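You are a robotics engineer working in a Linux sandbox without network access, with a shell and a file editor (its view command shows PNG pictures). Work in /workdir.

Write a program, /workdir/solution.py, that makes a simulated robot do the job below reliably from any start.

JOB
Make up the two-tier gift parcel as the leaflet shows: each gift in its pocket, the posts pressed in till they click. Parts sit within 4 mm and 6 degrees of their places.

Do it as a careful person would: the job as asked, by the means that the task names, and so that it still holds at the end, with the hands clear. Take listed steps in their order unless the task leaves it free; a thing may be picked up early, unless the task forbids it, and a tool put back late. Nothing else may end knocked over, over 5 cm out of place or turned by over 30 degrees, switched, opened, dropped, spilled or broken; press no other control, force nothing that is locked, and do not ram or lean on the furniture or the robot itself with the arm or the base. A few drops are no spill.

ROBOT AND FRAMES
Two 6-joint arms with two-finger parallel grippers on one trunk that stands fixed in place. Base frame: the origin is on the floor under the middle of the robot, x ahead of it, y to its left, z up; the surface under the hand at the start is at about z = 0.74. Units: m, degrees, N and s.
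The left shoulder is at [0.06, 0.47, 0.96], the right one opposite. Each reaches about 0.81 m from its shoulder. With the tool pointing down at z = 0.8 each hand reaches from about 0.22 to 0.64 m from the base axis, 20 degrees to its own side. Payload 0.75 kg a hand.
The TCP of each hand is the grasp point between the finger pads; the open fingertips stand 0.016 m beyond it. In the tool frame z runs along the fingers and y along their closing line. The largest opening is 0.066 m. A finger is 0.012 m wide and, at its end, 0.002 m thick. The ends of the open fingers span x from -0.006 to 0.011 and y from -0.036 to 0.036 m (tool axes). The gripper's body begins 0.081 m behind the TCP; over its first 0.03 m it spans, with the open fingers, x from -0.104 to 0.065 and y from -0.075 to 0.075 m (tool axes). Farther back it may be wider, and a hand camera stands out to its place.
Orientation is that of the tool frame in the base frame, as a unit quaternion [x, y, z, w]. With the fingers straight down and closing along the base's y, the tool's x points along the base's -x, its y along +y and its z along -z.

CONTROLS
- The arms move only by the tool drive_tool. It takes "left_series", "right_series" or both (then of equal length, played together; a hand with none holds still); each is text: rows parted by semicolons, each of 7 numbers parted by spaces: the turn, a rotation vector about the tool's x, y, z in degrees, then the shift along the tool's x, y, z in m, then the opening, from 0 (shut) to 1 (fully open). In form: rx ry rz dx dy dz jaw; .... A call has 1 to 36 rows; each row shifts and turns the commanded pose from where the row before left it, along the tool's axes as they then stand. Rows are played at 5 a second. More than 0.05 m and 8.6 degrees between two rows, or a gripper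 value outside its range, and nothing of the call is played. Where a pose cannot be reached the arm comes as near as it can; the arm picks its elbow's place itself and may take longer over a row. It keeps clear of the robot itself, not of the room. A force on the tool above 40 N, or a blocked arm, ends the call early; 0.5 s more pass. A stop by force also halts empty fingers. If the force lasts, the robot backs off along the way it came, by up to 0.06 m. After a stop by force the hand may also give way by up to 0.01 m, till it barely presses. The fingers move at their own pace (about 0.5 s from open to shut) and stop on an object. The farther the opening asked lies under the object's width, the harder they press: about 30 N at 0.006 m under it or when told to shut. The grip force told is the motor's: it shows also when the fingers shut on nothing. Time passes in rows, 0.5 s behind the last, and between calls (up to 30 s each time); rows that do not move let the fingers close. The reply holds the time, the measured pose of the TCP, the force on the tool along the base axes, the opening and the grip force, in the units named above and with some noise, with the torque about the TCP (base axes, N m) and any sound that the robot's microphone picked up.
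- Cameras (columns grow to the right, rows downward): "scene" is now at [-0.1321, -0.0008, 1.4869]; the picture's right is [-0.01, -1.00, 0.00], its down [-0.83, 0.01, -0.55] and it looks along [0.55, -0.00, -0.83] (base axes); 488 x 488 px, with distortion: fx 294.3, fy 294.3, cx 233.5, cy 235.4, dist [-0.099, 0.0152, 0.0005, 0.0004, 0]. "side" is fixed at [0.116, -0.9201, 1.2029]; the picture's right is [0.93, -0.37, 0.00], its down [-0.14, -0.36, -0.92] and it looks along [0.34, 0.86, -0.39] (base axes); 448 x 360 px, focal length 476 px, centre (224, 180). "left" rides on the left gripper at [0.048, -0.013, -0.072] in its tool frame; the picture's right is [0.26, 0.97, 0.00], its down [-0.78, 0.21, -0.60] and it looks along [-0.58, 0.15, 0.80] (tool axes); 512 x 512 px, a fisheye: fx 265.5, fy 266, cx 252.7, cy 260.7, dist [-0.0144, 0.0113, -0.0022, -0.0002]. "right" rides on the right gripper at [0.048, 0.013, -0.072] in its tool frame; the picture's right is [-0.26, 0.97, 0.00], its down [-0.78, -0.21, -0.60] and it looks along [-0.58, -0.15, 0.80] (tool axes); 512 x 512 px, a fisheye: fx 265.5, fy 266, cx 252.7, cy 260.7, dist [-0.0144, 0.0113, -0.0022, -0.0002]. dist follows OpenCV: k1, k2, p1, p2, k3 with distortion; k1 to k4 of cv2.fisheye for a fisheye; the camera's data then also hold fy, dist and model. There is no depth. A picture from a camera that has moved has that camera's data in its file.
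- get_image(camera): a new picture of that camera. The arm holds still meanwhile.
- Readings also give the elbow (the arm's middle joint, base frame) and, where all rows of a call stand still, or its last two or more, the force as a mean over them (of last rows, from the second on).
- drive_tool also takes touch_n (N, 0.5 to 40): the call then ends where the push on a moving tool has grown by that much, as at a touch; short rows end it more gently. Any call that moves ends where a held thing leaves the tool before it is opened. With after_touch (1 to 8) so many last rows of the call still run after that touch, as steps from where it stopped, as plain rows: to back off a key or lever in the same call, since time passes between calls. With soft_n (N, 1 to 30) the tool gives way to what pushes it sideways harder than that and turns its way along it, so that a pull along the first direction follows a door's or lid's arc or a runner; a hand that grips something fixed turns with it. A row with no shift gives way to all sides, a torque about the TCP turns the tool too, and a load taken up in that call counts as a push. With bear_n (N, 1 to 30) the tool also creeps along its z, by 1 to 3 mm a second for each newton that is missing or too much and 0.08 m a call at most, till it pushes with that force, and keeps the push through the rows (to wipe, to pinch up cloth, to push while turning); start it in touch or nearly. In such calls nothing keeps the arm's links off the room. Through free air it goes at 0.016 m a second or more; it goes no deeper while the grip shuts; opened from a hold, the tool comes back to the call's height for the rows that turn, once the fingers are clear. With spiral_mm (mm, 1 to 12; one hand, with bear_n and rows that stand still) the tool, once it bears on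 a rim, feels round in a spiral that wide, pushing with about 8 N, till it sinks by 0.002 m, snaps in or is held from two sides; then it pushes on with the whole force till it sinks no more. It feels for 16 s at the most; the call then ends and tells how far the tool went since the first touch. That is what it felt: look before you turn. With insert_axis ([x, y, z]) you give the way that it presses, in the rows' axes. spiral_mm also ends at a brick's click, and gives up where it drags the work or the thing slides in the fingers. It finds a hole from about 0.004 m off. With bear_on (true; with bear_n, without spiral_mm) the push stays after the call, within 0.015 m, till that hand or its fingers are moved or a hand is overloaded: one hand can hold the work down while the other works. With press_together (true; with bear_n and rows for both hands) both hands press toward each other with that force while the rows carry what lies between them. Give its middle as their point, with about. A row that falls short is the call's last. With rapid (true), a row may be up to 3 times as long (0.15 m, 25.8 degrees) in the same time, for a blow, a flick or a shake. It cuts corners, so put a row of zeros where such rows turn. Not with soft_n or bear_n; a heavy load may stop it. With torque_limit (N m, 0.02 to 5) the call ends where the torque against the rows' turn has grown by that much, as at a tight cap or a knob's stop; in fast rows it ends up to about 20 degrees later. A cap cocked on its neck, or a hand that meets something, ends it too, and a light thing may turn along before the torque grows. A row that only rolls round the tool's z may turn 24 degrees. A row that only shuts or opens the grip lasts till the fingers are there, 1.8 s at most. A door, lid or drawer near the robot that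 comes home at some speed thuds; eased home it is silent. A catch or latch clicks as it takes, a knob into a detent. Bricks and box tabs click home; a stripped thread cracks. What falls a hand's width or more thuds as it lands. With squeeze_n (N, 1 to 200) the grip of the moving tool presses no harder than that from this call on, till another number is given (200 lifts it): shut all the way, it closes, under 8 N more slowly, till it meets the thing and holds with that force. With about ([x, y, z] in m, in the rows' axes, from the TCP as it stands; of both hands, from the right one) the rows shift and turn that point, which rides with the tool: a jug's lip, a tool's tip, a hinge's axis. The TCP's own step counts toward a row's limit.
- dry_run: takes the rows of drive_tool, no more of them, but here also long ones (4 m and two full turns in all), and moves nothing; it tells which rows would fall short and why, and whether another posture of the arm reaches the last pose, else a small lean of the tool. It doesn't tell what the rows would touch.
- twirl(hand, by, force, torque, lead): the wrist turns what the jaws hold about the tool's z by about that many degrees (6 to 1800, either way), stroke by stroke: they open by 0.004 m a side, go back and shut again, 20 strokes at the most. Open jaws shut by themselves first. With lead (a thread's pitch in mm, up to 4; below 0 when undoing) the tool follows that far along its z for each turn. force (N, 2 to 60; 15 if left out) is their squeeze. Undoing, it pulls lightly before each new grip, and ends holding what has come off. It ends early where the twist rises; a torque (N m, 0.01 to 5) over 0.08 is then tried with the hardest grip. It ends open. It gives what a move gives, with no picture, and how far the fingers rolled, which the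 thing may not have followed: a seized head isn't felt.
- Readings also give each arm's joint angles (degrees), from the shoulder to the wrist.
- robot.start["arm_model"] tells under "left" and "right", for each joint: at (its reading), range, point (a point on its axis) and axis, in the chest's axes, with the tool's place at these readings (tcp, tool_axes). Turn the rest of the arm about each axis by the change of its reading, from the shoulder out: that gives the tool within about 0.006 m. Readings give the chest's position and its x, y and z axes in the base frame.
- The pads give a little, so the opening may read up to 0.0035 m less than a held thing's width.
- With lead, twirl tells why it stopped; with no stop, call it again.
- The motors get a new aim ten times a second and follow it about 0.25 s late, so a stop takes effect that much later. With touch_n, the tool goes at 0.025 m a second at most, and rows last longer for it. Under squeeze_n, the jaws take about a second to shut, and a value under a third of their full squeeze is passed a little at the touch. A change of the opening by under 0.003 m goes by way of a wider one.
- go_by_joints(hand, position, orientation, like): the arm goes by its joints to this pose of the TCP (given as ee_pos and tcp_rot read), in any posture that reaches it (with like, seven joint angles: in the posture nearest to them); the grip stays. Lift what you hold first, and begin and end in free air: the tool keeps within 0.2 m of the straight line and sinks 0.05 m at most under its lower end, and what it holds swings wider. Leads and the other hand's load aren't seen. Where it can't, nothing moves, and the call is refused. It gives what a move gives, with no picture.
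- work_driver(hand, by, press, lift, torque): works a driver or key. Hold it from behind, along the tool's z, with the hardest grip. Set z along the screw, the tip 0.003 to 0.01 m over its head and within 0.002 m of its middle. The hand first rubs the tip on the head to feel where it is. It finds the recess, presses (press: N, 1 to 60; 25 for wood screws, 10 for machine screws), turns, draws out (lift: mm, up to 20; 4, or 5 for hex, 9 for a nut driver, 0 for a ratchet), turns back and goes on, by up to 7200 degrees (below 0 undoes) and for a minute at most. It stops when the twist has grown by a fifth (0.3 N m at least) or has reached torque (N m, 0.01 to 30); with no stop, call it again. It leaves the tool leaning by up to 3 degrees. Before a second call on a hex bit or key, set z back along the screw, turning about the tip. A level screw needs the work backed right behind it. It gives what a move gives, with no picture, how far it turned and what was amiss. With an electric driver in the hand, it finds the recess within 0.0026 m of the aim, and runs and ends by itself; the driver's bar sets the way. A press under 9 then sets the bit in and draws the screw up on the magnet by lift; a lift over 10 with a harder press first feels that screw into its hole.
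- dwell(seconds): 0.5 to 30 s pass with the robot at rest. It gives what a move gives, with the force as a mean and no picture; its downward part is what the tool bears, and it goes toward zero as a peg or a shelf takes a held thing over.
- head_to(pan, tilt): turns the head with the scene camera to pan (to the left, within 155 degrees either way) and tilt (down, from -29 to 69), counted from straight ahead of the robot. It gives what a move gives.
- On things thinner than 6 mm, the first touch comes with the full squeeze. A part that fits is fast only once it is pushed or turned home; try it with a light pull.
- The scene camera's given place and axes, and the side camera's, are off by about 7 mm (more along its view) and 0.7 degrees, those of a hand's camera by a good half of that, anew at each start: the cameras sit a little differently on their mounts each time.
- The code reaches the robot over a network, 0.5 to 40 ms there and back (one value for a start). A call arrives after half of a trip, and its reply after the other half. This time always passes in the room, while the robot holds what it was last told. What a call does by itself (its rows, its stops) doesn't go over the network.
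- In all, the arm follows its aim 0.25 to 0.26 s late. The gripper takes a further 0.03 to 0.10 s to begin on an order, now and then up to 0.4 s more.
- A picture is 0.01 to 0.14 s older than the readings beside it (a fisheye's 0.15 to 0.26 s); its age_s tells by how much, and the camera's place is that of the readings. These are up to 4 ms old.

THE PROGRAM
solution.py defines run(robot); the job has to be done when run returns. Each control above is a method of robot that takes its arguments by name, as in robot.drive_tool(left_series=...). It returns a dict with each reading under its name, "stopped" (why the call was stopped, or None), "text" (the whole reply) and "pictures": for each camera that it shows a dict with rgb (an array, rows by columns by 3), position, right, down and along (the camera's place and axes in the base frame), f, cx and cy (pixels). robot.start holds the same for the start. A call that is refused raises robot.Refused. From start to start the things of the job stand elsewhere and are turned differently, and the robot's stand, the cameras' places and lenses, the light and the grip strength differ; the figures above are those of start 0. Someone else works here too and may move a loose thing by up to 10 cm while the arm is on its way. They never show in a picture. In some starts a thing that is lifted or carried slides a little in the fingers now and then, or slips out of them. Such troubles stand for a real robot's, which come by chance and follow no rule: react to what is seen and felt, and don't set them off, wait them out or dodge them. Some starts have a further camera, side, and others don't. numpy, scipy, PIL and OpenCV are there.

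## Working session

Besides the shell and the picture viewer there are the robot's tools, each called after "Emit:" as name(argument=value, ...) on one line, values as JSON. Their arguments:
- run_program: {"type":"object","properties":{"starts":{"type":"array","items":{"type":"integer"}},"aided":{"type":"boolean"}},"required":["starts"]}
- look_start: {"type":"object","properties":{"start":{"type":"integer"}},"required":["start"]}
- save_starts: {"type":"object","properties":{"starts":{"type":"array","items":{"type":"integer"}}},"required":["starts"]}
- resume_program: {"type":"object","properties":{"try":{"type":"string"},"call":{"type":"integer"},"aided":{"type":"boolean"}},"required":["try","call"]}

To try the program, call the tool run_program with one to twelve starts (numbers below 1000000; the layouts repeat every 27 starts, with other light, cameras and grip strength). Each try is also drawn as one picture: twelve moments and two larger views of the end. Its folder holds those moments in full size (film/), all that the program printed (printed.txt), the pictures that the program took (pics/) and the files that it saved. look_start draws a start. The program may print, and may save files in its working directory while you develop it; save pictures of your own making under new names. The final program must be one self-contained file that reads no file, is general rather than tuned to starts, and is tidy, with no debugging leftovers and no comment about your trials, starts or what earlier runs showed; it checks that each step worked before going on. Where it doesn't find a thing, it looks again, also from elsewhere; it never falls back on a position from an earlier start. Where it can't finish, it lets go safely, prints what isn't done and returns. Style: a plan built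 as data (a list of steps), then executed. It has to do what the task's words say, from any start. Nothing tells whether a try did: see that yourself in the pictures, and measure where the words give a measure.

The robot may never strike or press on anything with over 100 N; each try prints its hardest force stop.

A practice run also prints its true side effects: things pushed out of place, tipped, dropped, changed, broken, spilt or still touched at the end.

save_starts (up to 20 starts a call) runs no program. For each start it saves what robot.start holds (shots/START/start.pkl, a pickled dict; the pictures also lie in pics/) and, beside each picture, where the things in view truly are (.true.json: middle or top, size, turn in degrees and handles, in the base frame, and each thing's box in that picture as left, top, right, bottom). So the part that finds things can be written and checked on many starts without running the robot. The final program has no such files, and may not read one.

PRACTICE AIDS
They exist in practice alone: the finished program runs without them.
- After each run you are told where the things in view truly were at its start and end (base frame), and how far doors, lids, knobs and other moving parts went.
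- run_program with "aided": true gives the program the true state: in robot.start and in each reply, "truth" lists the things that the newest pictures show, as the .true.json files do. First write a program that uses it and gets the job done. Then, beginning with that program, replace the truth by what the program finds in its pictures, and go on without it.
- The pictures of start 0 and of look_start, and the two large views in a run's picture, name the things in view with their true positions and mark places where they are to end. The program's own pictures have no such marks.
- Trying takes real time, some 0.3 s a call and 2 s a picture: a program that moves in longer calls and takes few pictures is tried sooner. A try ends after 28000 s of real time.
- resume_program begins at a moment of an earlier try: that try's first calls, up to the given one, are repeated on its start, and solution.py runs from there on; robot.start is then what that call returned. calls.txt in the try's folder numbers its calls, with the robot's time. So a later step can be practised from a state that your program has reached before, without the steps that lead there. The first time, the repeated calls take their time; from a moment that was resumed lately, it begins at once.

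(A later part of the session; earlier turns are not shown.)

Emit:
run_program(starts=[0], aided=true)

```text
start 0: the program ran to its end; ended at 42 s after 44 calls; force stops 0; side effects: none; picture: runs/004_start0/film.png
truly, at the start (base frame, m): large rattan tray middle [0.446, -0.026, 0.756], turned -170.0 degrees; tea carton middle [0.454, 0.386, 0.786], turned -160.0 degrees; coffee carton middle [0.624, 0.412, 0.786], turned -115.0 degrees; date carton middle [0.643, 0.003, 0.778], turned 113.0 degrees; small jam jar middle [0.323, 0.382, 0.776], turned -34.0 degrees; small honey jar middle [0.541, 0.338, 0.776], turned -92.0 degrees; small jam jar middle [0.304, 0.18, 0.772], turned -174.0 degrees; small honey jar middle [0.657, 0.321, 0.773], turned -38.0 degrees; small rattan tray middle [0.359, -0.36, 0.764], turned -100.0 degrees; sweet carton middle [0.583, 0.133, 0.754], turned -103.0 degrees; sweet carton middle [0.609, 0.501, 0.767], turned -110.0 degrees; sweet carton middle [0.348, 0.482, 0.754], turned 101.0 degrees; sweet carton middle [0.395, 0.246, 0.775], turned -91.0 degrees; sweet carton middle [0.525, 0.141, 0.767], turned 171.0 degrees; greeting sign middle [0.501, -0.399, 0.771], turned -86.0 degrees; rattan arch middle [0.589, -0.298, 0.8], turned -86.0 degrees
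truly, at the end (base frame, m): large rattan tray middle [0.446, -0.026, 0.756], turned -170.0 degrees; tea carton middle [0.454, 0.386, 0.786], turned -160.0 degrees; coffee carton middle [0.624, 0.412, 0.786], turned -115.0 degrees; date carton middle [0.643, 0.003, 0.778], turned 113.0 degrees; small jam jar middle [0.323, 0.382, 0.776], turned -34.0 degrees; small honey jar middle [0.541, 0.338, 0.776], turned -92.0 degrees; small jam jar middle [0.304, 0.18, 0.772], turned -174.0 degrees; small honey jar middle [0.657, 0.321, 0.773], turned -38.0 degrees; small rattan tray middle [0.359, -0.36, 0.764], turned -100.0 degrees; sweet carton middle [0.583, 0.133, 0.754], turned -103.0 degrees; sweet carton middle [0.609, 0.501, 0.767], turned -110.0 degrees; sweet carton middle [0.348, 0.482, 0.754], turned 101.0 degrees; sweet carton middle [0.395, 0.246, 0.775], turned -91.0 degrees; sweet carton middle [0.525, 0.141, 0.767], turned 171.0 degrees; greeting sign middle [0.501, -0.399, 0.771], turned -86.0 degrees; rattan arch middle [0.589, -0.298, 0.8], turned -86.0 degrees
0.7s
right cmd [ 0.36 -0.3   0.92] err [-0.2174 -0.1435  0.1978] [ -2.55  23.74 -14.47] [-3.5, -0.9, -4.6] None [] 0.5s
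pic right 0.8s
taken
[{'name': 'large rattan tray', 'centre': [0.446, -0.026, 0.756], 'size': [0.27, 0.18, 0.032], 'yaw': -170.0, 'tilt': 0, 'foot_top_z': [0.74, 0.772]}, {'name': 'tea carton', 'centre': [0.454, 0.386, 0.786], 'size': [0.056, 0.034, 0.076], 'yaw': -160.0, 'tilt': 0, 'foot_top_z': [0.748, 0.824]}, {'name': 'coffee carton', 'centre': [0.624, 0.412, 0.786], 'size': [0.056, 0.034, 0.076], 'yaw': -115.0, 'tilt': 0, 'foot_top_z': [0.748, 0.824]}, {'name': 'date carton', 'centre': [0.643, 0.003, 0.778], 'size': [0.056, 0.034, 0.076], 'yaw': 113.0, 'tilt': 0, 'foot_top_z': [0.74, 0.816]}, {'name': 'small jam jar', 'centre': [0.323, 0.382, 0.776], 'size': [0.044, 0.044, 0.056], 'yaw': -34.0, 'tilt': 0, 'foot_top_z': [0.748, 0.804]}, {'name': 'small honey jar', 'centre': [0.541, 0.338, 0.776], 'size': [0.044, 0.044, 0.056], 'yaw': -92.0, 'tilt': 0, 'foot_top_z': [0.748, 0.804]}, {'name': 'small jam jar', 'centre': [0.304, 0.18, 0.772], 'size': [0.044, 0.044, 0.056], 'yaw': -174.0, 'tilt': 15, 'foot_top_z': [0.739, 0.805]}, {'name': 'small honey jar', 'centre': [0.657, 0.321, 0.773], 'size': [0.044, 0.044, 0.056], 'yaw': -38.0, 'tilt': 17, 'foot_top_z': [0.737, 0.808]}, {'name': 'small rattan tray', 'centre': [0.359, -0.36, 0.764], 'size': [0.268, 0.104, 0.032], 'yaw': -100.0, 'tilt': 0, 'foot_top_z': [0.748, 0.78]}, {'name': 'sweet carton', 'centre': [0.583, 0.133, 0.754], 'size': [0.028, 0.028, 0.054], 'yaw': -103.0, 'tilt': 90, 'foot_top_z': [0.74, 0.768]}, {'name': 'sweet carton', 'centre': [0.609, 0.501, 0.767], 'size': [0.028, 0.028, 0.054], 'yaw': -110.0, 'tilt': 0, 'foot_top_z': [0.74, 0.794]}, {'name': 'sweet carton', 'centre': [0.348, 0.482, 0.754], 'size': [0.028, 0.028, 0.054], 'yaw': 101.0, 'tilt': 90, 'foot_top_z': [0.74, 0.768]}, {'name': 'sweet carton',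 'centre': [0.395, 0.246, 0.775], 'size': [0.028, 0.028, 0.054], 'yaw': -91.0, 'tilt': 0, 'foot_top_z': [0.748, 0.802]}, {'name': 'sweet carton', 'centre': [0.525, 0.141, 0.767], 'size': [0.028, 0.028, 0.054], 'yaw': 171.0, 'tilt': 0, 'foot_top_z': [0.74, 0.794]}, {'name': 'greeting sign', 'centre': [0.501, -0.399, 0.771], 'size': [0.07, 0.003, 0.046], 'yaw': -86.0, 'tilt': 0, 'foot_top_z': [0.748, 0.794]}, {'name': 'rattan arch', 'centre': [0.589, -0.298, 0.8], 'size': [0.235, 0.015, 0.104], 'yaw': -86.0, 'tilt': 0, 'foot_top_z': [0.748, 0.851]}]
['Refused', 'start']
```

```bash
cd /workdir/runs/004_start0; cut -c1-400 printed.txt | head -120; ls . pics film; cut -c1-250 calls.txt | head -20
```

```text
left cmd [0.3  0.5  1.08] err [ 0.0018  0.0016 -0.0061] [-0.69  0.8  -0.11] [1.0, 0.6, -3.6] None [] 1.1s
t: 3.1
left_ee_pos: [0.3018, 0.5016, 1.0739]
left_tcp_rot: [0.001, 1.0, -0.006, -0.007]
left_force: [1.0, 0.6, -3.6]
left_wrist_torque: [0.05, -0.14, 0.03]
left_grip_width: 0.0659
left_grasp_force: 0.0
left_joint angles: [-8.0, -21.1, 0.0, 108.8, 0.6, 93.2, -8.1]
left_elbow: [0.0085, 0.4618, 1.2602]
right_ee_pos: [0.3313, -0.124, 1.0398]
right_tcp_rot: [-0.001, 1.0, -0.004, -0.003]
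right_force: [-1.6, -1.6, -1.5]
right_wrist_torque: [0.11, -0.1, 0.02]
right_grip_width: 0.066
right_grasp_force: 0.0
right_joint angles: [51.9, 16.4, 0.0, 71.9, 0.0, 92.3, 51.7]
right_elbow: [0.1507, -0.3571, 1.2333]
left joints allow a turn about the tool's z of: [160.0, -180.0]
chest position: [-0.0, -0.0001, 0.96]
chest axes: [[1.0, 0.0, 0.0], [0.0, 1.0, 0.0], [0.0, 0.0, 1.0]]
head pan, tilt: [-0.5, 56.6]
dict_keys(['stopped', 'text', 't', 'left_ee_pos', 'left_tcp_rot', 'left_force', 'left_wrist_torque', 'left_grip_width', 'left_grasp_force', 'left_joint angles', 'left_elbow', 'right_ee_pos', 'right_tcp_rot', 'right_force', 'right_wrist_torque', 'right_grip_width', 'right_grasp_force', 'right_joint angles', 'right_elbow', "left joints allow a turn about the tool's z of", 'chest position', 'chest ax
right cmd [ 0.3  -0.5   1.08] err [-0.0002  0.0014 -0.0064] [0.8  0.69 0.  ] [0.4, -1.0, -2.7] None [] 1.1s
t: 7.4
left_ee_pos: [0.302, 0.5028, 1.0752]
left_tcp_rot: [-0.001, 1.0, -0.007, -0.005]
left_force: [1.5, 0.2, -2.0]
left_wrist_torque: [0.08, -0.17, 0.04]
left_grip_width: 0.0659
left_grasp_force: 0.1
left_joint angles: [-8.3, -21.2, 0.0, 108.6, 0.7, 93.4, -8.2]
left_elbow: [0.0092, 0.4613, 1.258]
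right_ee_pos: [0.2996, -0.4999, 1.0737]
right_tcp_rot: [0.001, 1.0, 0.007, -0.007]
right_force: [0.9, 1.0, -2.5]
right_wrist_torque: [-0.06, -0.15, 0.02]
right_grip_width: 0.066
right_grasp_force: 0.1
right_joint angles: [-7.7, -21.6, 0.0, 109.2, 0.7, 93.3, -7.6]
right_elbow: [0.0057, -0.4615, 1.26]
chest position: [-0.0, -0.0001, 0.96]
chest axes: [[1.0, 0.0, 0.0], [0.0, 1.0, 0.0], [0.0, 0.0, 1.0]]
head pan, tilt: [0.0, 45.1]
pic scene 0.5s
taken
pic side 0.3s
right cmd [ 0.55 -0.1   1.  ] err [-0.0352 -0.0603  0.0237] [ 1.03 -1.03  0.  ] [-2.1, -2.8, 0.2] None [] 1.3s
pic right 0.9s
right cmd [ 0.7  -0.02  0.96] err [-0.1849 -0.1397  0.0562] [ -2.89  24.56 -14.69] [-2.1, -2.3, 0.4] None [] 0.3s
pic right 0.9s
right cmd [0.76 0.07 0.96] err [-0.2445 -0.2294  0.0566] [ -2.76  24.46 -14.67] [-2.3, -1.4, 0.3] None [] 0.3s
pic right 0.7s
right cmd [ 0.76 -0.05  0.96] err [-0.2729 -0.2225  0.0508] [ -3.7   25.96 -14.56] [7.6, 4.0, 2.4] None [] 0.6s
pic right 0.9s
right cmd [0.7  0.07 0.88] err [-0.2737 -0.2174  0.086 ] [ -3.22  24.74 -14.4 ] [-5.4, -4.8, -0.8] None [] 0.6s
pic right 0.7s
right cmd [ 0.7  -0.05  0.88] err [-0.2993 -0.2091  0.0873] [ -3.75  25.49 -14.6 ] [5.4, 4.3, 0.8] None [] 0.6s
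pic right 0.8s
right cmd [ 0.55 -0.1   1.  ] err [-0.2413 -0.1687  0.1382] [ -3.71  25.38 -14.26] [-0.4, -1.0, -3.5] None [] 0.7s
right cmd [ 0.45 -0.03  0.88] err [-0.2643 -0.1459  0.1892] [ -3.82  24.54 -14.59] [4.6, 5.5, 1.8] None [] 0.8s
pic right 1.3s
right cmd [ 0.42 -0.03  0.82] err [-0.2863 -0.1374  0.2053] [ -3.94  24.2  -14.59] [3.0, 5.6, 2.0] None [] 0.4s
pic right 0.7s
right cmd [ 0.5  -0.25  0.92] err [-0.3061 -0.1518  0.187 ] [ -2.78  25.25 -14.36] [0.8, 0.8, -3.7] None [] 0.8s
pic right 0.8s
right cmd [ 0.5  -0.36  0.9 ] err [-0.3392 -0.1503  0.2047] [ -1.97  24.78 -14.13] [4.2, -1.8, 2.7] None [] 0.5s
pic right 0.7s
right cmd [ 0.36 -0.36  0.88] err [-0.2311 -0.1432  0.2316] [ -1.97  24.08 -14.35] [3.3, -0.5, 2.5] None [] 0.4s
pic right 0.9s
right cmd [ 0.36 -0.3   0.82] err [-0.2436 -0.1472  0.2326] [ -2.43  24.55 -14.59] [3.2, 0.6, 3.0] None [] 0.5s
pic right 0.7s
right cmd [ 0.36 -0.3   0.92] err [-0.2174 -0.1435  0.1978] [ -2.55  23.74 -14.47] [-3.5, -0.9, -4.6] None [] 0.5s
pic right 0.8s
taken
[{'name': 'large rattan tray', 'centre': [0.446, -0.026, 0.756], 'size': [0.27, 0.18, 0.032], 'yaw': -170.0, 'tilt': 0, 'foot_top_z': [0.74, 0.772]}, {'name': 'tea carton', 'centre': [0.454, 0.386, 0.786], 'size': [0.056, 0.034, 0.076], 'yaw': -160.0, 'tilt': 0, 'foot_top_z': [0.748, 0.824]}, {'name': 'coffee carton', 'centre': [0.624, 0.412, 0.786], 'size': [0.056, 0.034, 0.076], 'yaw': -115.0, '
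['Refused', 'start']
.:
calls.txt
film
film.png
pics
printed.txt
solution.py

film:
00_0s.png
01_6s.png
02_6s.png
03_7s.png
04_13s.png
05_19s.png
06_19s.png
07_24s.png
08_32s.png
09_37s.png
10_37s.png
11_42s.png

pics:
000_left.json
000_left.png
000_right.json
000_right.png
000_scene.json
000_scene.png
000_side.json
000_side.png
005_scene.json
005_scene.png
006_side.json
006_side.png
008_right.json
008_right.png
012_right.json
012_right.png
015_right.json
015_right.png
018_right.json
018_right.png
022_right.json
022_right.png
025_right.json
025_right.png
030_right.json
030_right.png
033_right.json
033_right.png
037_right.json
037_right.png
040_right.json
040_right.png
044_right.json
044_right.png
047_right.json
047_right.png
050_right.json
050_right.png
1 3.1 s drive_tool
2 6.3 s drive_tool
3 7.4 s head_to
4 7.4 s get_image
5 7.5 s get_image
6 11.0 s drive_tool
7 11.1 s get_image
8 11.8 s drive_tool
9 12.8 s dwell
10 12.8 s get_image
11 13.5 s drive_tool
12 14.6 s dwell
13 14.6 s get_image
14 16.1 s drive_tool
15 17.2 s dwell
16 17.2 s get_image
17 18.9 s drive_tool
18 19.9 s dwell
19 19.9 s get_image
20 21.4 s drive_tool
```

View /workdir/runs/004_start0/film.png

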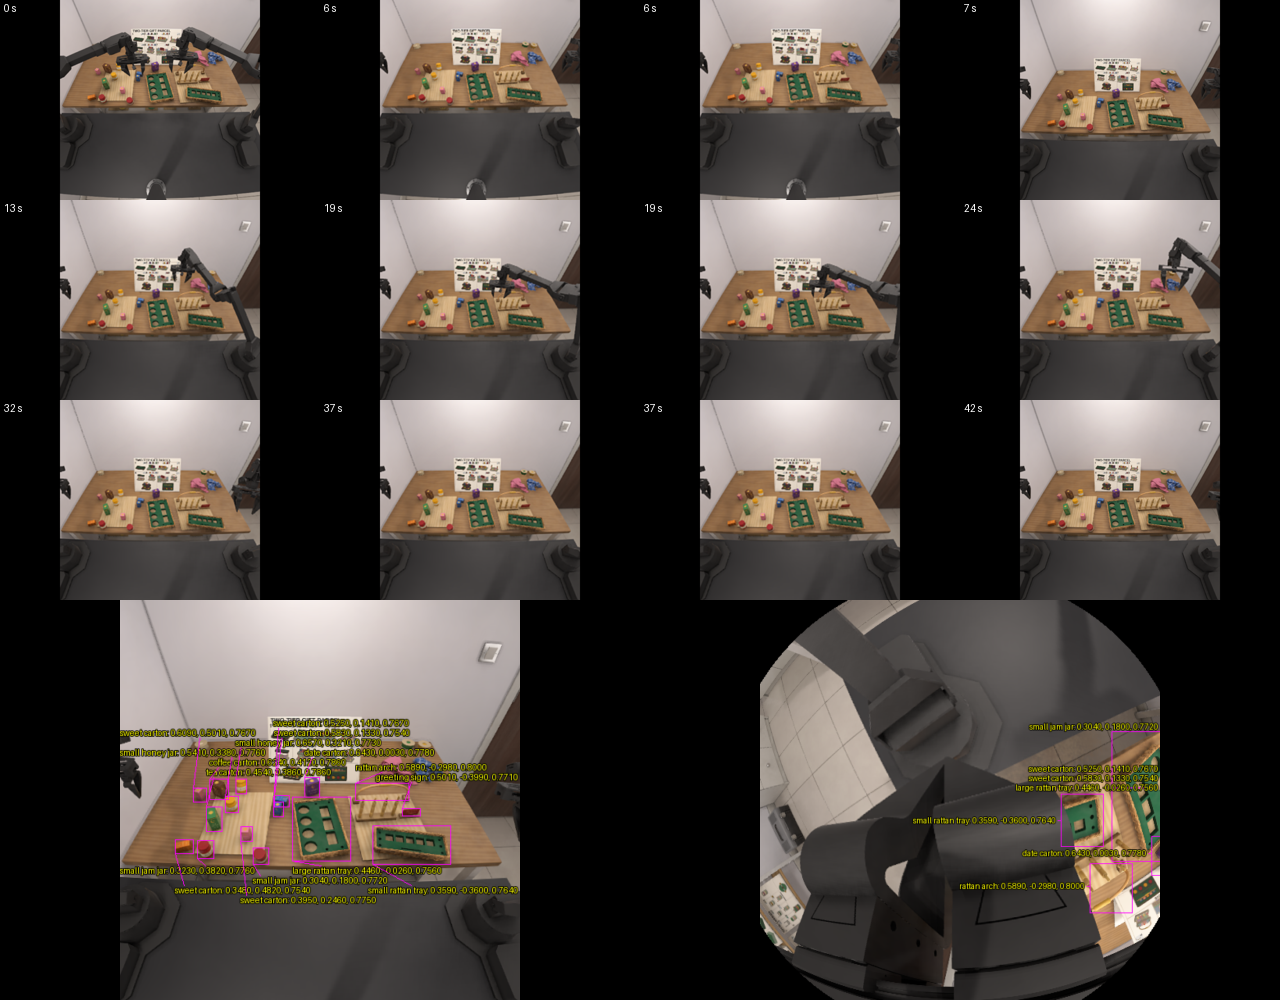

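```bash
mkdir -p /workdir/dev; cd /workdir/dev; cat > xlib.py <<'E'
import numpy as np, time, pickle, cv2
from scipy.spatial.transform import Rotation as Rot
DOWN=np.array([[-1,0,0],[0,1,0],[0,0,-1.]])
def Rz(a): return Rot.from_euler('z',a,degrees=True).as_matrix()
def Ry(a): return Rot.from_euler('y',a,degrees=True).as_matrix()
def Rx(a): return Rot.from_euler('x',a,degrees=True).as_matrix()
SH={'left':np.array([0.06,0.47,0.96]),'right':np.array([0.06,-0.47,0.96])}
SG={'left':-1,'right':1}
L1=np.hypot(0.3,0.06); A1=np.degrees(np.arctan2(0.06,0.3)); L2=0.3; L3=0.1997
def fk(h,q):
    s=SG[h]
    R=Rz(s*q[0])@Ry(q[1]); p=SH[h]+R@[0.06,0,0.3]
    R=R@Ry(q[2]); p=p+R@[0,0,L2]
    R=R@Rz(s*q[3])@Ry(q[4])@Rz(s*q[5])
    return p+R@[0,0,L3],R
def ik(h,p,R):
    s=SG[h]; w=np.array(p)-R[:,2]*L3-SH[h]
    az=np.degrees(np.arctan2(w[1],w[0])); d=np.linalg.norm(w)
    c=(d*d-L1*L1-L2*L2)/(2*L1*L2)
    if abs(c)>0.985: return None
    e=np.arccos(c)
    a=np.arctan2(np.hypot(w[0],w[1]),w[2])-np.arctan2(L2*np.sin(e),L1+L2*c)
    q2=np.degrees(a)-A1; q3=np.degrees(e)+A1
    M=(Rz(az)@Ry(q2+q3)).T@R
    a,b,c=Rot.from_matrix(M).as_euler('ZYZ',degrees=True)
    return np.array([s*az,q2,q3,s*a,b,s*c])
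def radial(h,p,tilt,roll=0,daz=0):
    w=np.array(p)-SH[h]
    return Rz(np.degrees(np.arctan2(w[1],w[0]))+daz)@Ry(-tilt)@DOWN@Rz(roll)
class X:
    def __init__(s,robot):
        s.r=robot; s.last=robot.start; s.log=[]; s.jaw={'left':1,'right':1}
        s.cmd={h:s.meas(h) for h in SH}
    def meas(s,h): return np.array(s.last[h+'_ee_pos']),Rot.from_quat(s.last[h+'_tcp_rot']).as_matrix()
    def q(s,h): return np.array(s.last[h+'_joint angles'])[[0,1,3,4,5,6]]
    def move(s,h,p,R,jaw=None,step=0.03,hold=0,**kw):
        if jaw is None: jaw=s.jaw[h]
        s.jaw[h]=jaw
        p=np.array(p,float)
        if ik(h,p,R) is None: print('UNREACHABLE',h,p); return None
        p0,R0=s.cmd[h]
        rv=Rot.from_matrix(R0.T@R).as_rotvec()
        n=int(max(np.linalg.norm(p-p0)/step,np.degrees(np.linalg.norm(rv))/8))+1
        rows=[];Rc=R0
        for i in range(n):
            d=Rc.T@((p-p0)/n)
            rows.append(' '.join('%.5f'%v for v in [*np.degrees(rv/n),*d,jaw]))
            Rc=Rc@Rot.from_rotvec(rv/n).as_matrix()
        rows+=['0 0 0 0 0 0 %.4f'%jaw]*hold
        r=s.last=s.r.drive_tool(**{h+'_series':';'.join(rows)},**kw)
        s.cmd[h]=(p,R)
        s.rep(h)
        return r
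    def rep(s,h):
        r=s.last; p,R=s.cmd[h]; pm,Rm=s.meas(h)
        extra=[l for l in r['text'].split('\n') if not l.startswith(('left_','right_','chest','head pan','t:','left joints allow','right joints allow'))]
        print(h[0],'%.1f'%r['t'],'cmd',np.round(p,4),'err',np.round(1000*(pm-p),1),np.round(np.degrees(Rot.from_matrix(Rm@R.T).as_rotvec()),2),'dq',np.round(ik(h,pm,Rm)-ik(h,p,R),2) if ik(h,pm,Rm) is not None and ik(h,p,R) is not None else None,'F',r[h+'_force'],'w',r[h+'_grip_width'],r[h+'_grasp_force'],r['stopped'],extra)
        s.log.append(dict(kind='move',h=h,cmd=s.cmd[h],reply={k:v for k,v in r.items() if k!='pictures'}))
    def dwell(s,h,t=0.5):
        s.last=s.r.dwell(seconds=t); s.rep(h)
    def pic(s,c,tag=''):
        r=s.r.get_image(camera=c)
        s.log.append(dict(kind='pic',cam=c,tag=tag,pic=r['pictures'][c],truth=r.get('truth'),reply={k:v for k,v in s.last.items() if k!='pictures'},keys=list(r)))
        return r
    def save(s): pickle.dump(s.log,open('log.pkl','wb'))
E
cat > e1.py <<'E'
def run(robot):
    import os
    print(os.getcwd(), os.path.exists('/workdir/dev'), os.cpu_count())
    x=X(robot)
    for h in SH: print(h,fk(h,x.q(h))[0]-x.meas(h)[0], ik(h,*x.meas(h))-x.q(h))
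    x.move('left',[0.3,0.5,1.08],DOWN)
    h='right'
    x.move(h,[0.4,-0.2,1.0],DOWN)
    for i in range(3): x.move(h,[0.4,-0.2,1.0],DOWN)
    x.dwell(h,2)
    print(h,fk(h,x.q(h))[0]-x.meas(h)[0], ik(h,*x.meas(h))-x.q(h))
    for p,t,ro,da in (([0.6,-0.08,1.0],45,0,-10),([0.68,-0.03,1.0],70,0,0),([0.73,-0.08,1.0],80,-30,0),([0.73,-0.08,0.92],80,-30,0),([0.66,0.03,0.95],80,-60,0)):
        x.move(h,p,radial(h,p,t,ro,da),hold=2); x.pic(h)
        print(h,fk(h,x.q(h))[0]-x.meas(h)[0], x.q(h))
    for p,t in (([0.5,-0.1,0.95],30),([0.45,-0.03,0.88],15),([0.40,-0.03,0.82],5),([0.45,-0.25,0.92],0),([0.48,-0.36,0.90],0),([0.36,-0.36,0.88],0),([0.33,-0.36,0.82],0)):
        x.move(h,p,radial(h,p,t),hold=2); x.pic(h)
    x.move(h,[0.3,-0.5,1.0],DOWN)
    h='left'
    x.move(h,[0.4,0.2,1.0],DOWN)
    for p,t,ro,da in (([0.6,0.08,1.0],45,0,10),([0.68,0.03,1.0],70,0,0),([0.73,0.08,1.0],80,30,0),([0.75,0.12,0.97],80,50,0),([0.73,0.08,0.92],80,30,0)):
        x.move(h,p,radial(h,p,t,ro,da),hold=2); r=x.pic(h)
    print(list(r))
    x.save()
E
cat xlib.py e1.py > ../solution.py
```

```text
(no output)
```

Emit:
run_program(starts=[10], aided=true)

```text
start 10: the program ran to its end; ended at 42 s after 42 calls; force stops 0; side effects: none; picture: runs/005_start10/film.png
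truly, at the start (base frame, m): large rattan tray middle [0.436, 0.006, 0.756], turned -91.0 degrees; tea carton middle [0.722, 0.337, 0.778], turned -40.0 degrees; coffee carton middle [0.407, 0.509, 0.778], turned -114.0 degrees; date carton middle [0.559, 0.491, 0.778], turned -125.0 degrees; small jam jar middle [0.304, 0.432, 0.776], turned -113.0 degrees; small honey jar middle [0.576, 0.183, 0.776], turned -64.0 degrees; small jam jar middle [0.408, 0.304, 0.776], turned -85.0 degrees; small honey jar middle [0.398, 0.227, 0.776], turned -7.0 degrees; small rattan tray middle [0.337, -0.3, 0.764], turned -90.0 degrees; sweet carton middle [0.422, 0.386, 0.775], turned -88.0 degrees; sweet carton middle [0.589, -0.063, 0.767], turned -87.0 degrees; sweet carton middle [0.638, 0.256, 0.767], turned 137.0 degrees; sweet carton middle [0.475, 0.207, 0.775], turned 74.0 degrees; sweet carton middle [0.493, 0.322, 0.775], turned 125.0 degrees; greeting sign middle [0.457, -0.395, 0.771], turned -90.0 degrees; rattan arch middle [0.552, -0.3, 0.8], turned -90.0 degrees
truly, at the end (base frame, m): large rattan tray middle [0.436, 0.006, 0.756], turned -91.0 degrees; tea carton middle [0.722, 0.337, 0.778], turned -40.0 degrees; coffee carton middle [0.407, 0.509, 0.778], turned -114.0 degrees; date carton middle [0.559, 0.491, 0.778], turned -125.0 degrees; small jam jar middle [0.304, 0.432, 0.776], turned -113.0 degrees; small honey jar middle [0.576, 0.183, 0.776], turned -64.0 degrees; small jam jar middle [0.408, 0.304, 0.776], turned -85.0 degrees; small honey jar middle [0.398, 0.227, 0.776], turned -7.0 degrees; small rattan tray middle [0.337, -0.3, 0.764], turned -90.0 degrees; sweet carton middle [0.422, 0.386, 0.775], turned -88.0 degrees; sweet carton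 middle [0.589, -0.063, 0.767], turned -87.0 degrees; sweet carton middle [0.638, 0.256, 0.767], turned 137.0 degrees; sweet carton middle [0.475, 0.207, 0.775], turned 74.0 degrees; sweet carton middle [0.493, 0.322, 0.775], turned 125.0 degrees; greeting sign middle [0.457, -0.395, 0.771], turned -90.0 degrees; rattan arch middle [0.552, -0.3, 0.8], turned -90.0 degrees
['right hand out of reach, approached as far as the arm can: row 1 (row 1: the arm is stretched; short by 0.026 m and 4.0 degrees)']
r 20.8 cmd [ 0.4  -0.03  0.82] err [260.6  57.  123.6] [ 18.03 -75.73  36.2 ] dq [ -12.57   15.08  -22.33 -167.2   -62.15  107.93] F [-10.5, -3.4, 1.9] w 0.066 0.1 None ['right hand out of reach, approached as far as the arm can: row 1 (row 1: the arm is stretched; short by 0.022 m and 3.0 degrees)']
r 23.7 cmd [ 0.45 -0.25  0.92] err [268.6  60.8 103.4] [ 18.14 -74.03  35.63] dq [ -10.54   18.69  -23.19   85.67  -55.59 -126.34] F [7.3, 2.6, -3.0] w 0.066 0.1 None []
r 25.2 cmd [ 0.48 -0.36  0.9 ] err [310.6 106.5 182.8] [ 17.56 -76.03  37.17] dq None F [-2.8, 0.7, 2.0] w 0.066 0.1 None ['right hand out of reach, approached as far as the arm can: row 4 (row 4: the arm is stretched; short by 0.011 m and 1.0 degrees)']
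r 27.1 cmd [ 0.36 -0.36  0.88] err [436.5  89.   87. ] [ 17.47 -76.72  37.11] dq [ -11.49   55.69  -81.82   80.6   -28.11 -115.23] F [1.5, 0.6, 1.5] w 0.066 0.1 None []
r 28.1 cmd [ 0.33 -0.36  0.82] err [484.8  93.7 123.6] [ 18.1  -75.98  35.35] dq [ -13.17   62.31 -109.04   66.52  -12.99  -99.99] F [-7.2, -0.7, 2.9] w 0.066 0.2 None ['right hand out of reach, approached as far as the arm can: row 2 (row 2: joint 2 at its end (1 is at the shoulder); short by 0.019 m and 1.0 degrees)']
r 30.2 cmd [ 0.3 -0.5  1. ] err [448.6  17.6 -48.8] [ 19.21 -74.35  34.54] dq [  -5.92   69.84  -60.04   90.44  -32.24 -104.93] F [9.3, -2.1, -2.8] w 0.066 0.0 None []
l 32.9 cmd [0.4 0.2 1. ] err [-1.5  2.2  2.5] [-0.23 -0.11  0.  ] dq [-0.16 -0.72  0.56  0.11 -0.08 -0.17] F [-5.1, 3.7, -1.9] w 0.0659 0.1 None []
l 35.5 cmd [0.6  0.08 1.  ] err [-2.7 -0.6  2.9] [-0.07  0.41  0.25] dq [ 0.22 -0.31 -0.17  0.06  0.84  0.38] F [-6.6, 5.7, -0.9] w 0.0659 0.1 None []
l 37.2 cmd [0.68 0.03 1.  ] err [-1.7 -2.1  1. ] [0.32 0.58 0.07] dq [ 0.28  0.13 -0.85 -1.09  1.39  1.25] F [-10.2, 6.9, -0.3] w 0.0659 0.1 None []
l 38.9 cmd [0.73 0.08 1.  ] err [-1.1 -2.2 -0.6] [0.28 0.67 0.14] dq [ 0.28  0.12 -0.6  -8.31  1.23  8.47] F [-8.3, 8.3, 0.5] w 0.0659 0.1 None []
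l 40.6 cmd [0.75 0.12 0.97] err [ 1.9 -2.6  4.4] [-0.19  0.01 -0.31] dq [  0.03   0.64  -2.07 -10.77  -1.32  10.88] F [1.5, -2.9, 2.0] w 0.0659 0.1 None []
l 42.1 cmd [0.73 0.08 0.92] err [ 2.1 -1.1  4.5] [ 0.02 -0.24  0.22] dq [ 7.000e-02  3.400e-01 -1.450e+00 -3.575e+02 -9.100e-01 -2.560e+00] F [-2.1, 1.7, 1.6] w 0.0659 0.0 None []
['stopped', 'text', 'taken', 'truth', 'pictures']
```

```bash
cd /workdir/runs/005_start10; cut -c1-300 printed.txt | head -22; ls pics | grep png | tr '\n' ' '; cat > /workdir/dev/mont.py <<'E'
import sys,cv2,numpy as np
# usage: mont.py out cols scale files...
out,cols,sc=sys.argv[1],int(sys.argv[2]),float(sys.argv[3])
ims=[]
for f in sys.argv[4:]:
    im=cv2.imread(f); im=cv2.resize(im,None,fx=sc,fy=sc,interpolation=cv2.INTER_CUBIC if sc>1 else cv2.INTER_AREA)
    cv2.putText(im,f.split('/')[-1][:-4],(3,14),0,0.5,(0,255,255),1); ims.append(im)
H=max(i.shape[0] for i in ims);W=max(i.shape[1] for i in ims)
ims=[np.pad(i,((0,H-i.shape[0]),(0,W-i.shape[1]),(0,0))) for i in ims]
while len(ims)%cols: ims.append(ims[0]*0)
cv2.imwrite(out,np.vstack([np.hstack(ims[i:i+cols]) for i in range(0,len(ims),cols)]))
E
python3 /workdir/dev/mont.py /workdir/tmp/a.png 3 1 $(ls pics/*left.png | tail -5) pics/005_right.png 2>/dev/null || python3 /workdir/dev/mont.py /workdir/tmp/a.png 3 1 $(ls pics/*left.png | tail -5) $(ls pics/*right.png | sed -n 2,5p)
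```

```text
/workdir/runs/005_start10 True 2
left [ 0.00023115 -0.0010854   0.00051981] [-0.06187495 -0.1458751   0.31084259 -0.05273184 -0.13274311  0.03351334]
right [ 0.0002506   0.0002812  -0.00039949] [ 0.005455   -0.17926347  0.19928218 -0.00425495 -0.14708141  0.10574689]
l 3.0 cmd [0.3  0.5  1.08] err [ 0.7 -0.8 -5.1] [-0.57  0.46 -0.11] dq [-0.21  0.41  0.65  0.51 -0.53 -0.3 ] F [4.2, 0.2, -0.1] w 0.0659 0.1 None []
r 4.3 cmd [ 0.4 -0.2  1. ] err [-0.1  2.4 -8.1] [-0.8   1.15  0.  ] dq [ 0.21  1.44 -0.55  0.09  0.5   0.2 ] F [6.6, 5.5, 1.4] w 0.066 0.0 None []
r 5.0 cmd [ 0.4 -0.2  1. ] err [ 0.7  1.3 -8.2] [-0.69  1.15  0.  ] dq [-0.    1.38 -0.44  0.18  0.38 -0.02] F [6.2, 5.3, 1.3] w 0.066 0.1 None []
r 5.7 cmd [ 0.4 -0.2  1. ] err [ 0.6  1.2 -8.1] [-0.69  1.15 -0.11] dq [-0.01  1.35 -0.42  0.18  0.39  0.09] F [6.2, 5.5, 1.8] w 0.066 0.0 None []
r 6.4 cmd [ 0.4 -0.2  1. ] err [ 0.6  1.1 -8.1] [-0.69  1.15 -0.11] dq [-0.02  1.34 -0.4   0.18  0.38  0.08] F [5.3, 4.6, 1.0] w 0.066 0.1 None []
r 8.9 cmd [ 0.4 -0.2  1. ] err [ 0.5  0.8 -7.9] [-0.69  1.15 -0.11] dq [-0.04  1.28 -0.35  0.18  0.39  0.06] F [4.9, 4.1, 0.0] w 0.066 0.0 None []
right [ 0.00047521  0.0003379  -0.00030026] [ 0.01511815 -0.10583316  0.09902171 -0.02437718  0.03168024  0.00882022]
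r 11.5 cmd [ 0.6  -0.08  1.  ] err [-1.7  1.   4.5] [ 0.29  0.2  -0.06] dq [ 0.12 -0.28 -0.4   0.36  0.67  0.  ] F [0.3, 1.1, 1.0] w 0.066 0.0 None []
right [ 0.00036589 -0.00011731 -0.00043917] [ 38.6  36.8  56.8 -13.   42.9  18.9]
r 13.2 cmd [ 0.68 -0.03  1.  ] err [-3.3  0.9  1.7] [0.07 0.81 0.11] dq [ 0.16 -0.62  0.48  0.5   0.76  0.03] F [-9.8, -5.4, 0.1] w 0.066 0.0 None []
right [ 4.66942891e-05 -1.88085607e-04 -3.47310911e-04] [35.5 51.6 43.7  0.7 15.3 -0.1]
r 14.9 cmd [ 0.73 -0.08  1.  ] err [-0.9  1.7  1.3] [ 0.14  0.68 -0.22] dq [ 0.24 -0.01 -0.57 -7.9   1.13  8.43] F [-7.6, -6.3, 1.8] w 0.066 0.1 None []
right [ 0.00016641 -0.00019627  0.00012857] [ 30.4  55.8  42.1  -6.3   2.6 -23.3]
r 16.5 cmd [ 0.73 -0.08  0.92] err [ 0.8  3.7 23. ] [ 0.42 -1.66  0.18] dq [ 2.4000e-01 -1.1600e+00 -1.1300e+00 -3.5892e+02 -6.3000e-01 -1.5300e+00] F [-1.8, 1.0, 6.3] w 0.066 0.0 None []
right [-7.33467398e-06  3.62631276e-04  1.00786218e-04] [ 30.5  61.   44.6   2.1  -7.2 -32.5]
r 18.4 cmd [0.66 0.03 0.95] err [ 1.5 -1.3  0. ] [ 0.02  0.67 -0.15] dq [-1.7000e-01  9.0000e-02 -5.2000e-01  3.5711e+02 -9.3000e-01  3.3300e+00] F [-7.8, -8.4, 0.9] w 0.066 0.1 None []
right [ 0.00049116 -0.00024935 -0.00074605] [ 39.6  61.5  40.9  -3.1  -1.8 -56.5]
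r 19.2 cmd [ 0.5  -0.1   0.95] err [158.8 126.5 -14.5] [ -9.96 -64.81  35.45] dq [  -0.38   35.16  -36.36 -178.56  -42.41  119.34] F [7.7, 5.3, -1.0] w 0.066 0.1 None ['right hand out of reach, approached as far as the arm can: row 1 (row 1: the arm is stretched; short by 0.017 m and 6.0 degrees)']
r 19.9 cmd [ 0.45 -0.03  0.88] err [208.9  56.2  55.4] [  7.18 -71.49  35.01] dq [  -8.76   19.43  -18.73 -175.79  -59.19  116.69] F [-2.5, -1.9, 0.0] w 0.066 0.1 None ['right hand out of reach, approached as far as the arm can: row 1 (row 1: the arm is stretched; short by 0.026 m and 4.0 degrees)']
000_left.png 000_right.png 000_scene.png 000_side.png 010_right.png 012_right.png 014_right.png 017_right.png 019_right.png 021_right.png 023_right.png 025_right.png 028_right.png 030_right.png 032_right.png 034_right.png 040_left.png 042_left.png 044_left.png 047_left.png 049_left.png 
```

View /workdir/tmp/a.png

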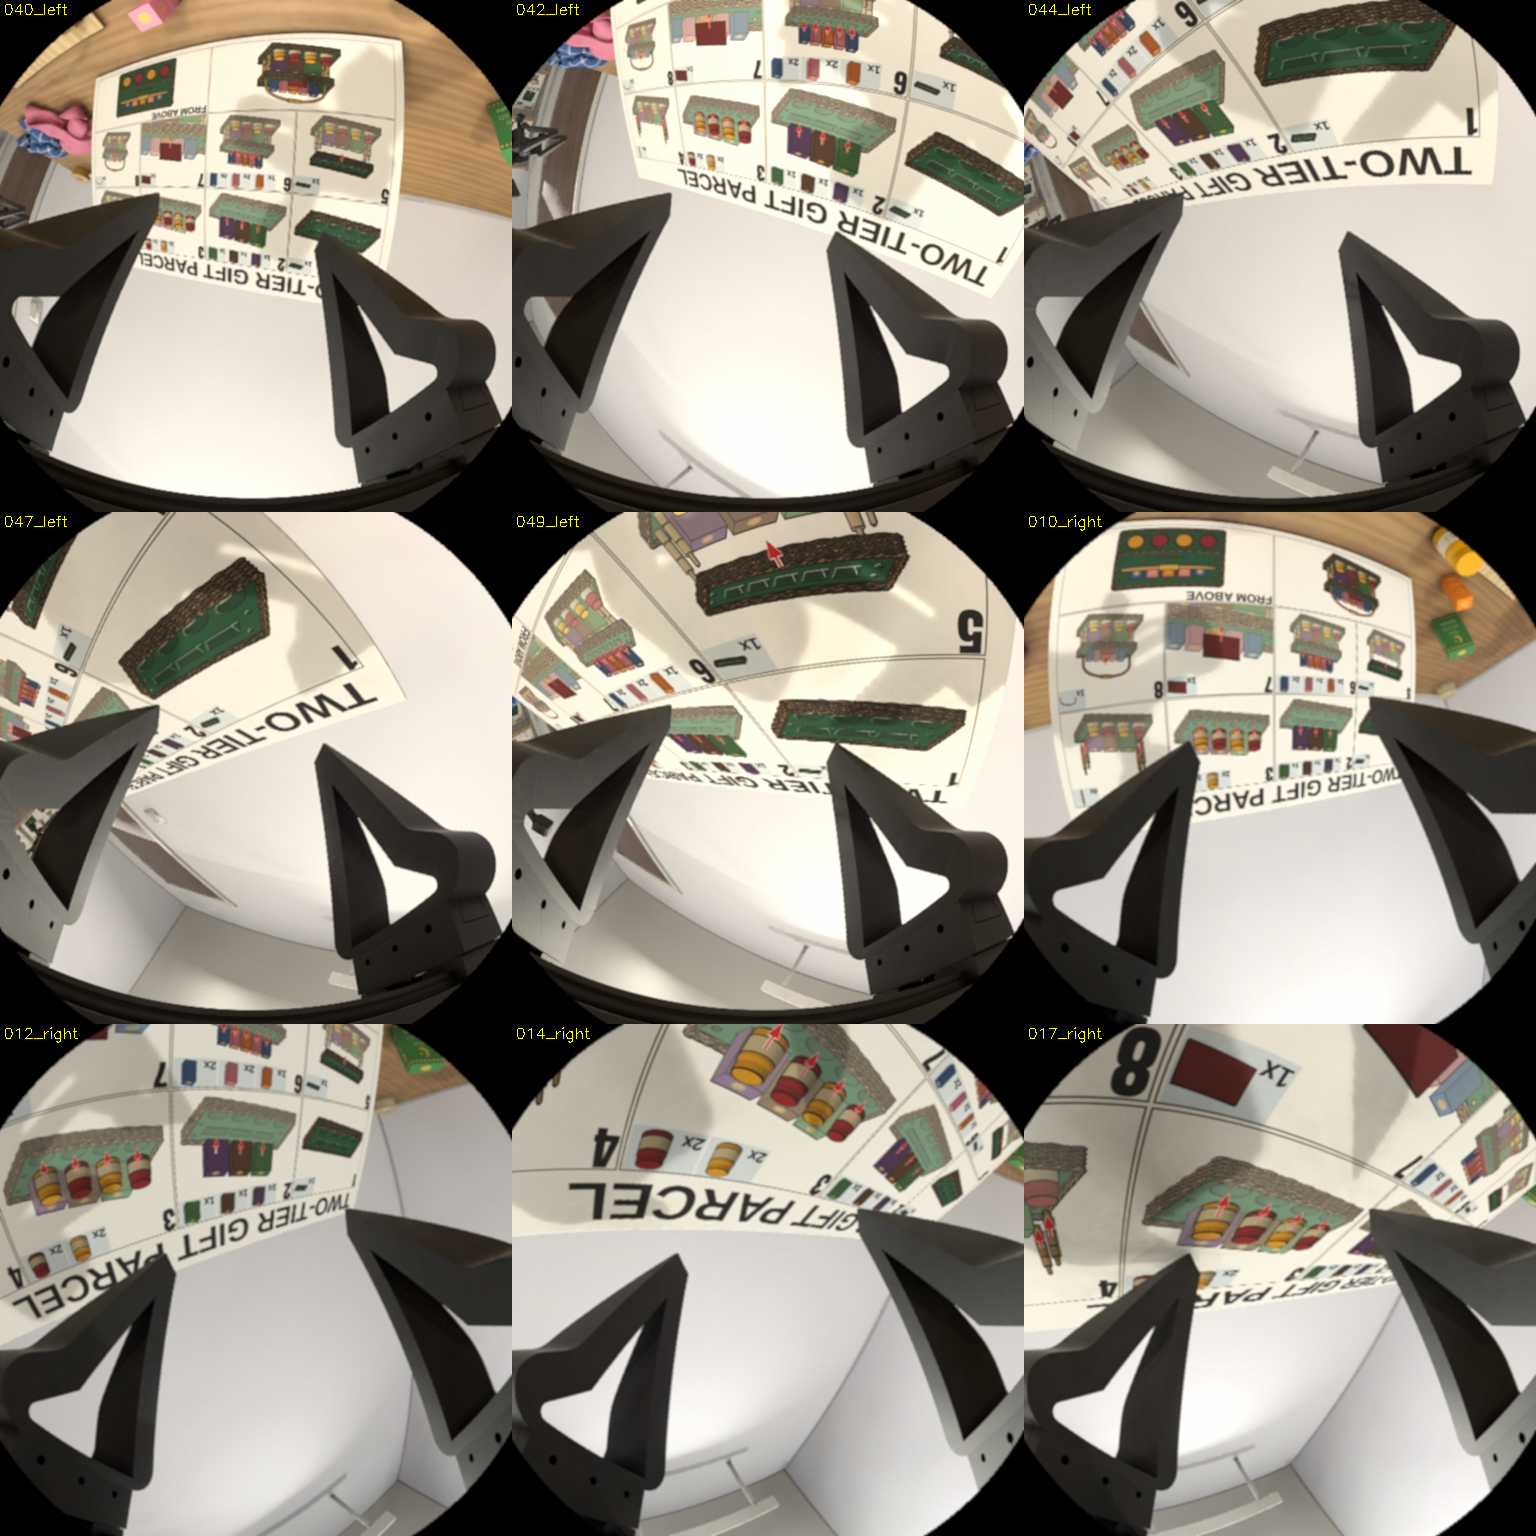

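```bash
cd /workdir/runs/005_start10/pics; python3 -c "
import cv2,numpy as np
a=cv2.imread('040_left.png')[20:300,80:420][::-1,::-1]
b=cv2.imread('010_right.png')[0:300,20:400][::-1,::-1]
a=cv2.resize(a,None,fx=3.8,fy=3.8,interpolation=cv2.INTER_CUBIC)
b=cv2.resize(b,None,fx=3.8,fy=3.8,interpolation=cv2.INTER_CUBIC)
cv2.imwrite('/workdir/tmp/a.png',a);cv2.imwrite('/workdir/tmp/b.png',b)
"
```

```text
(no output)
```

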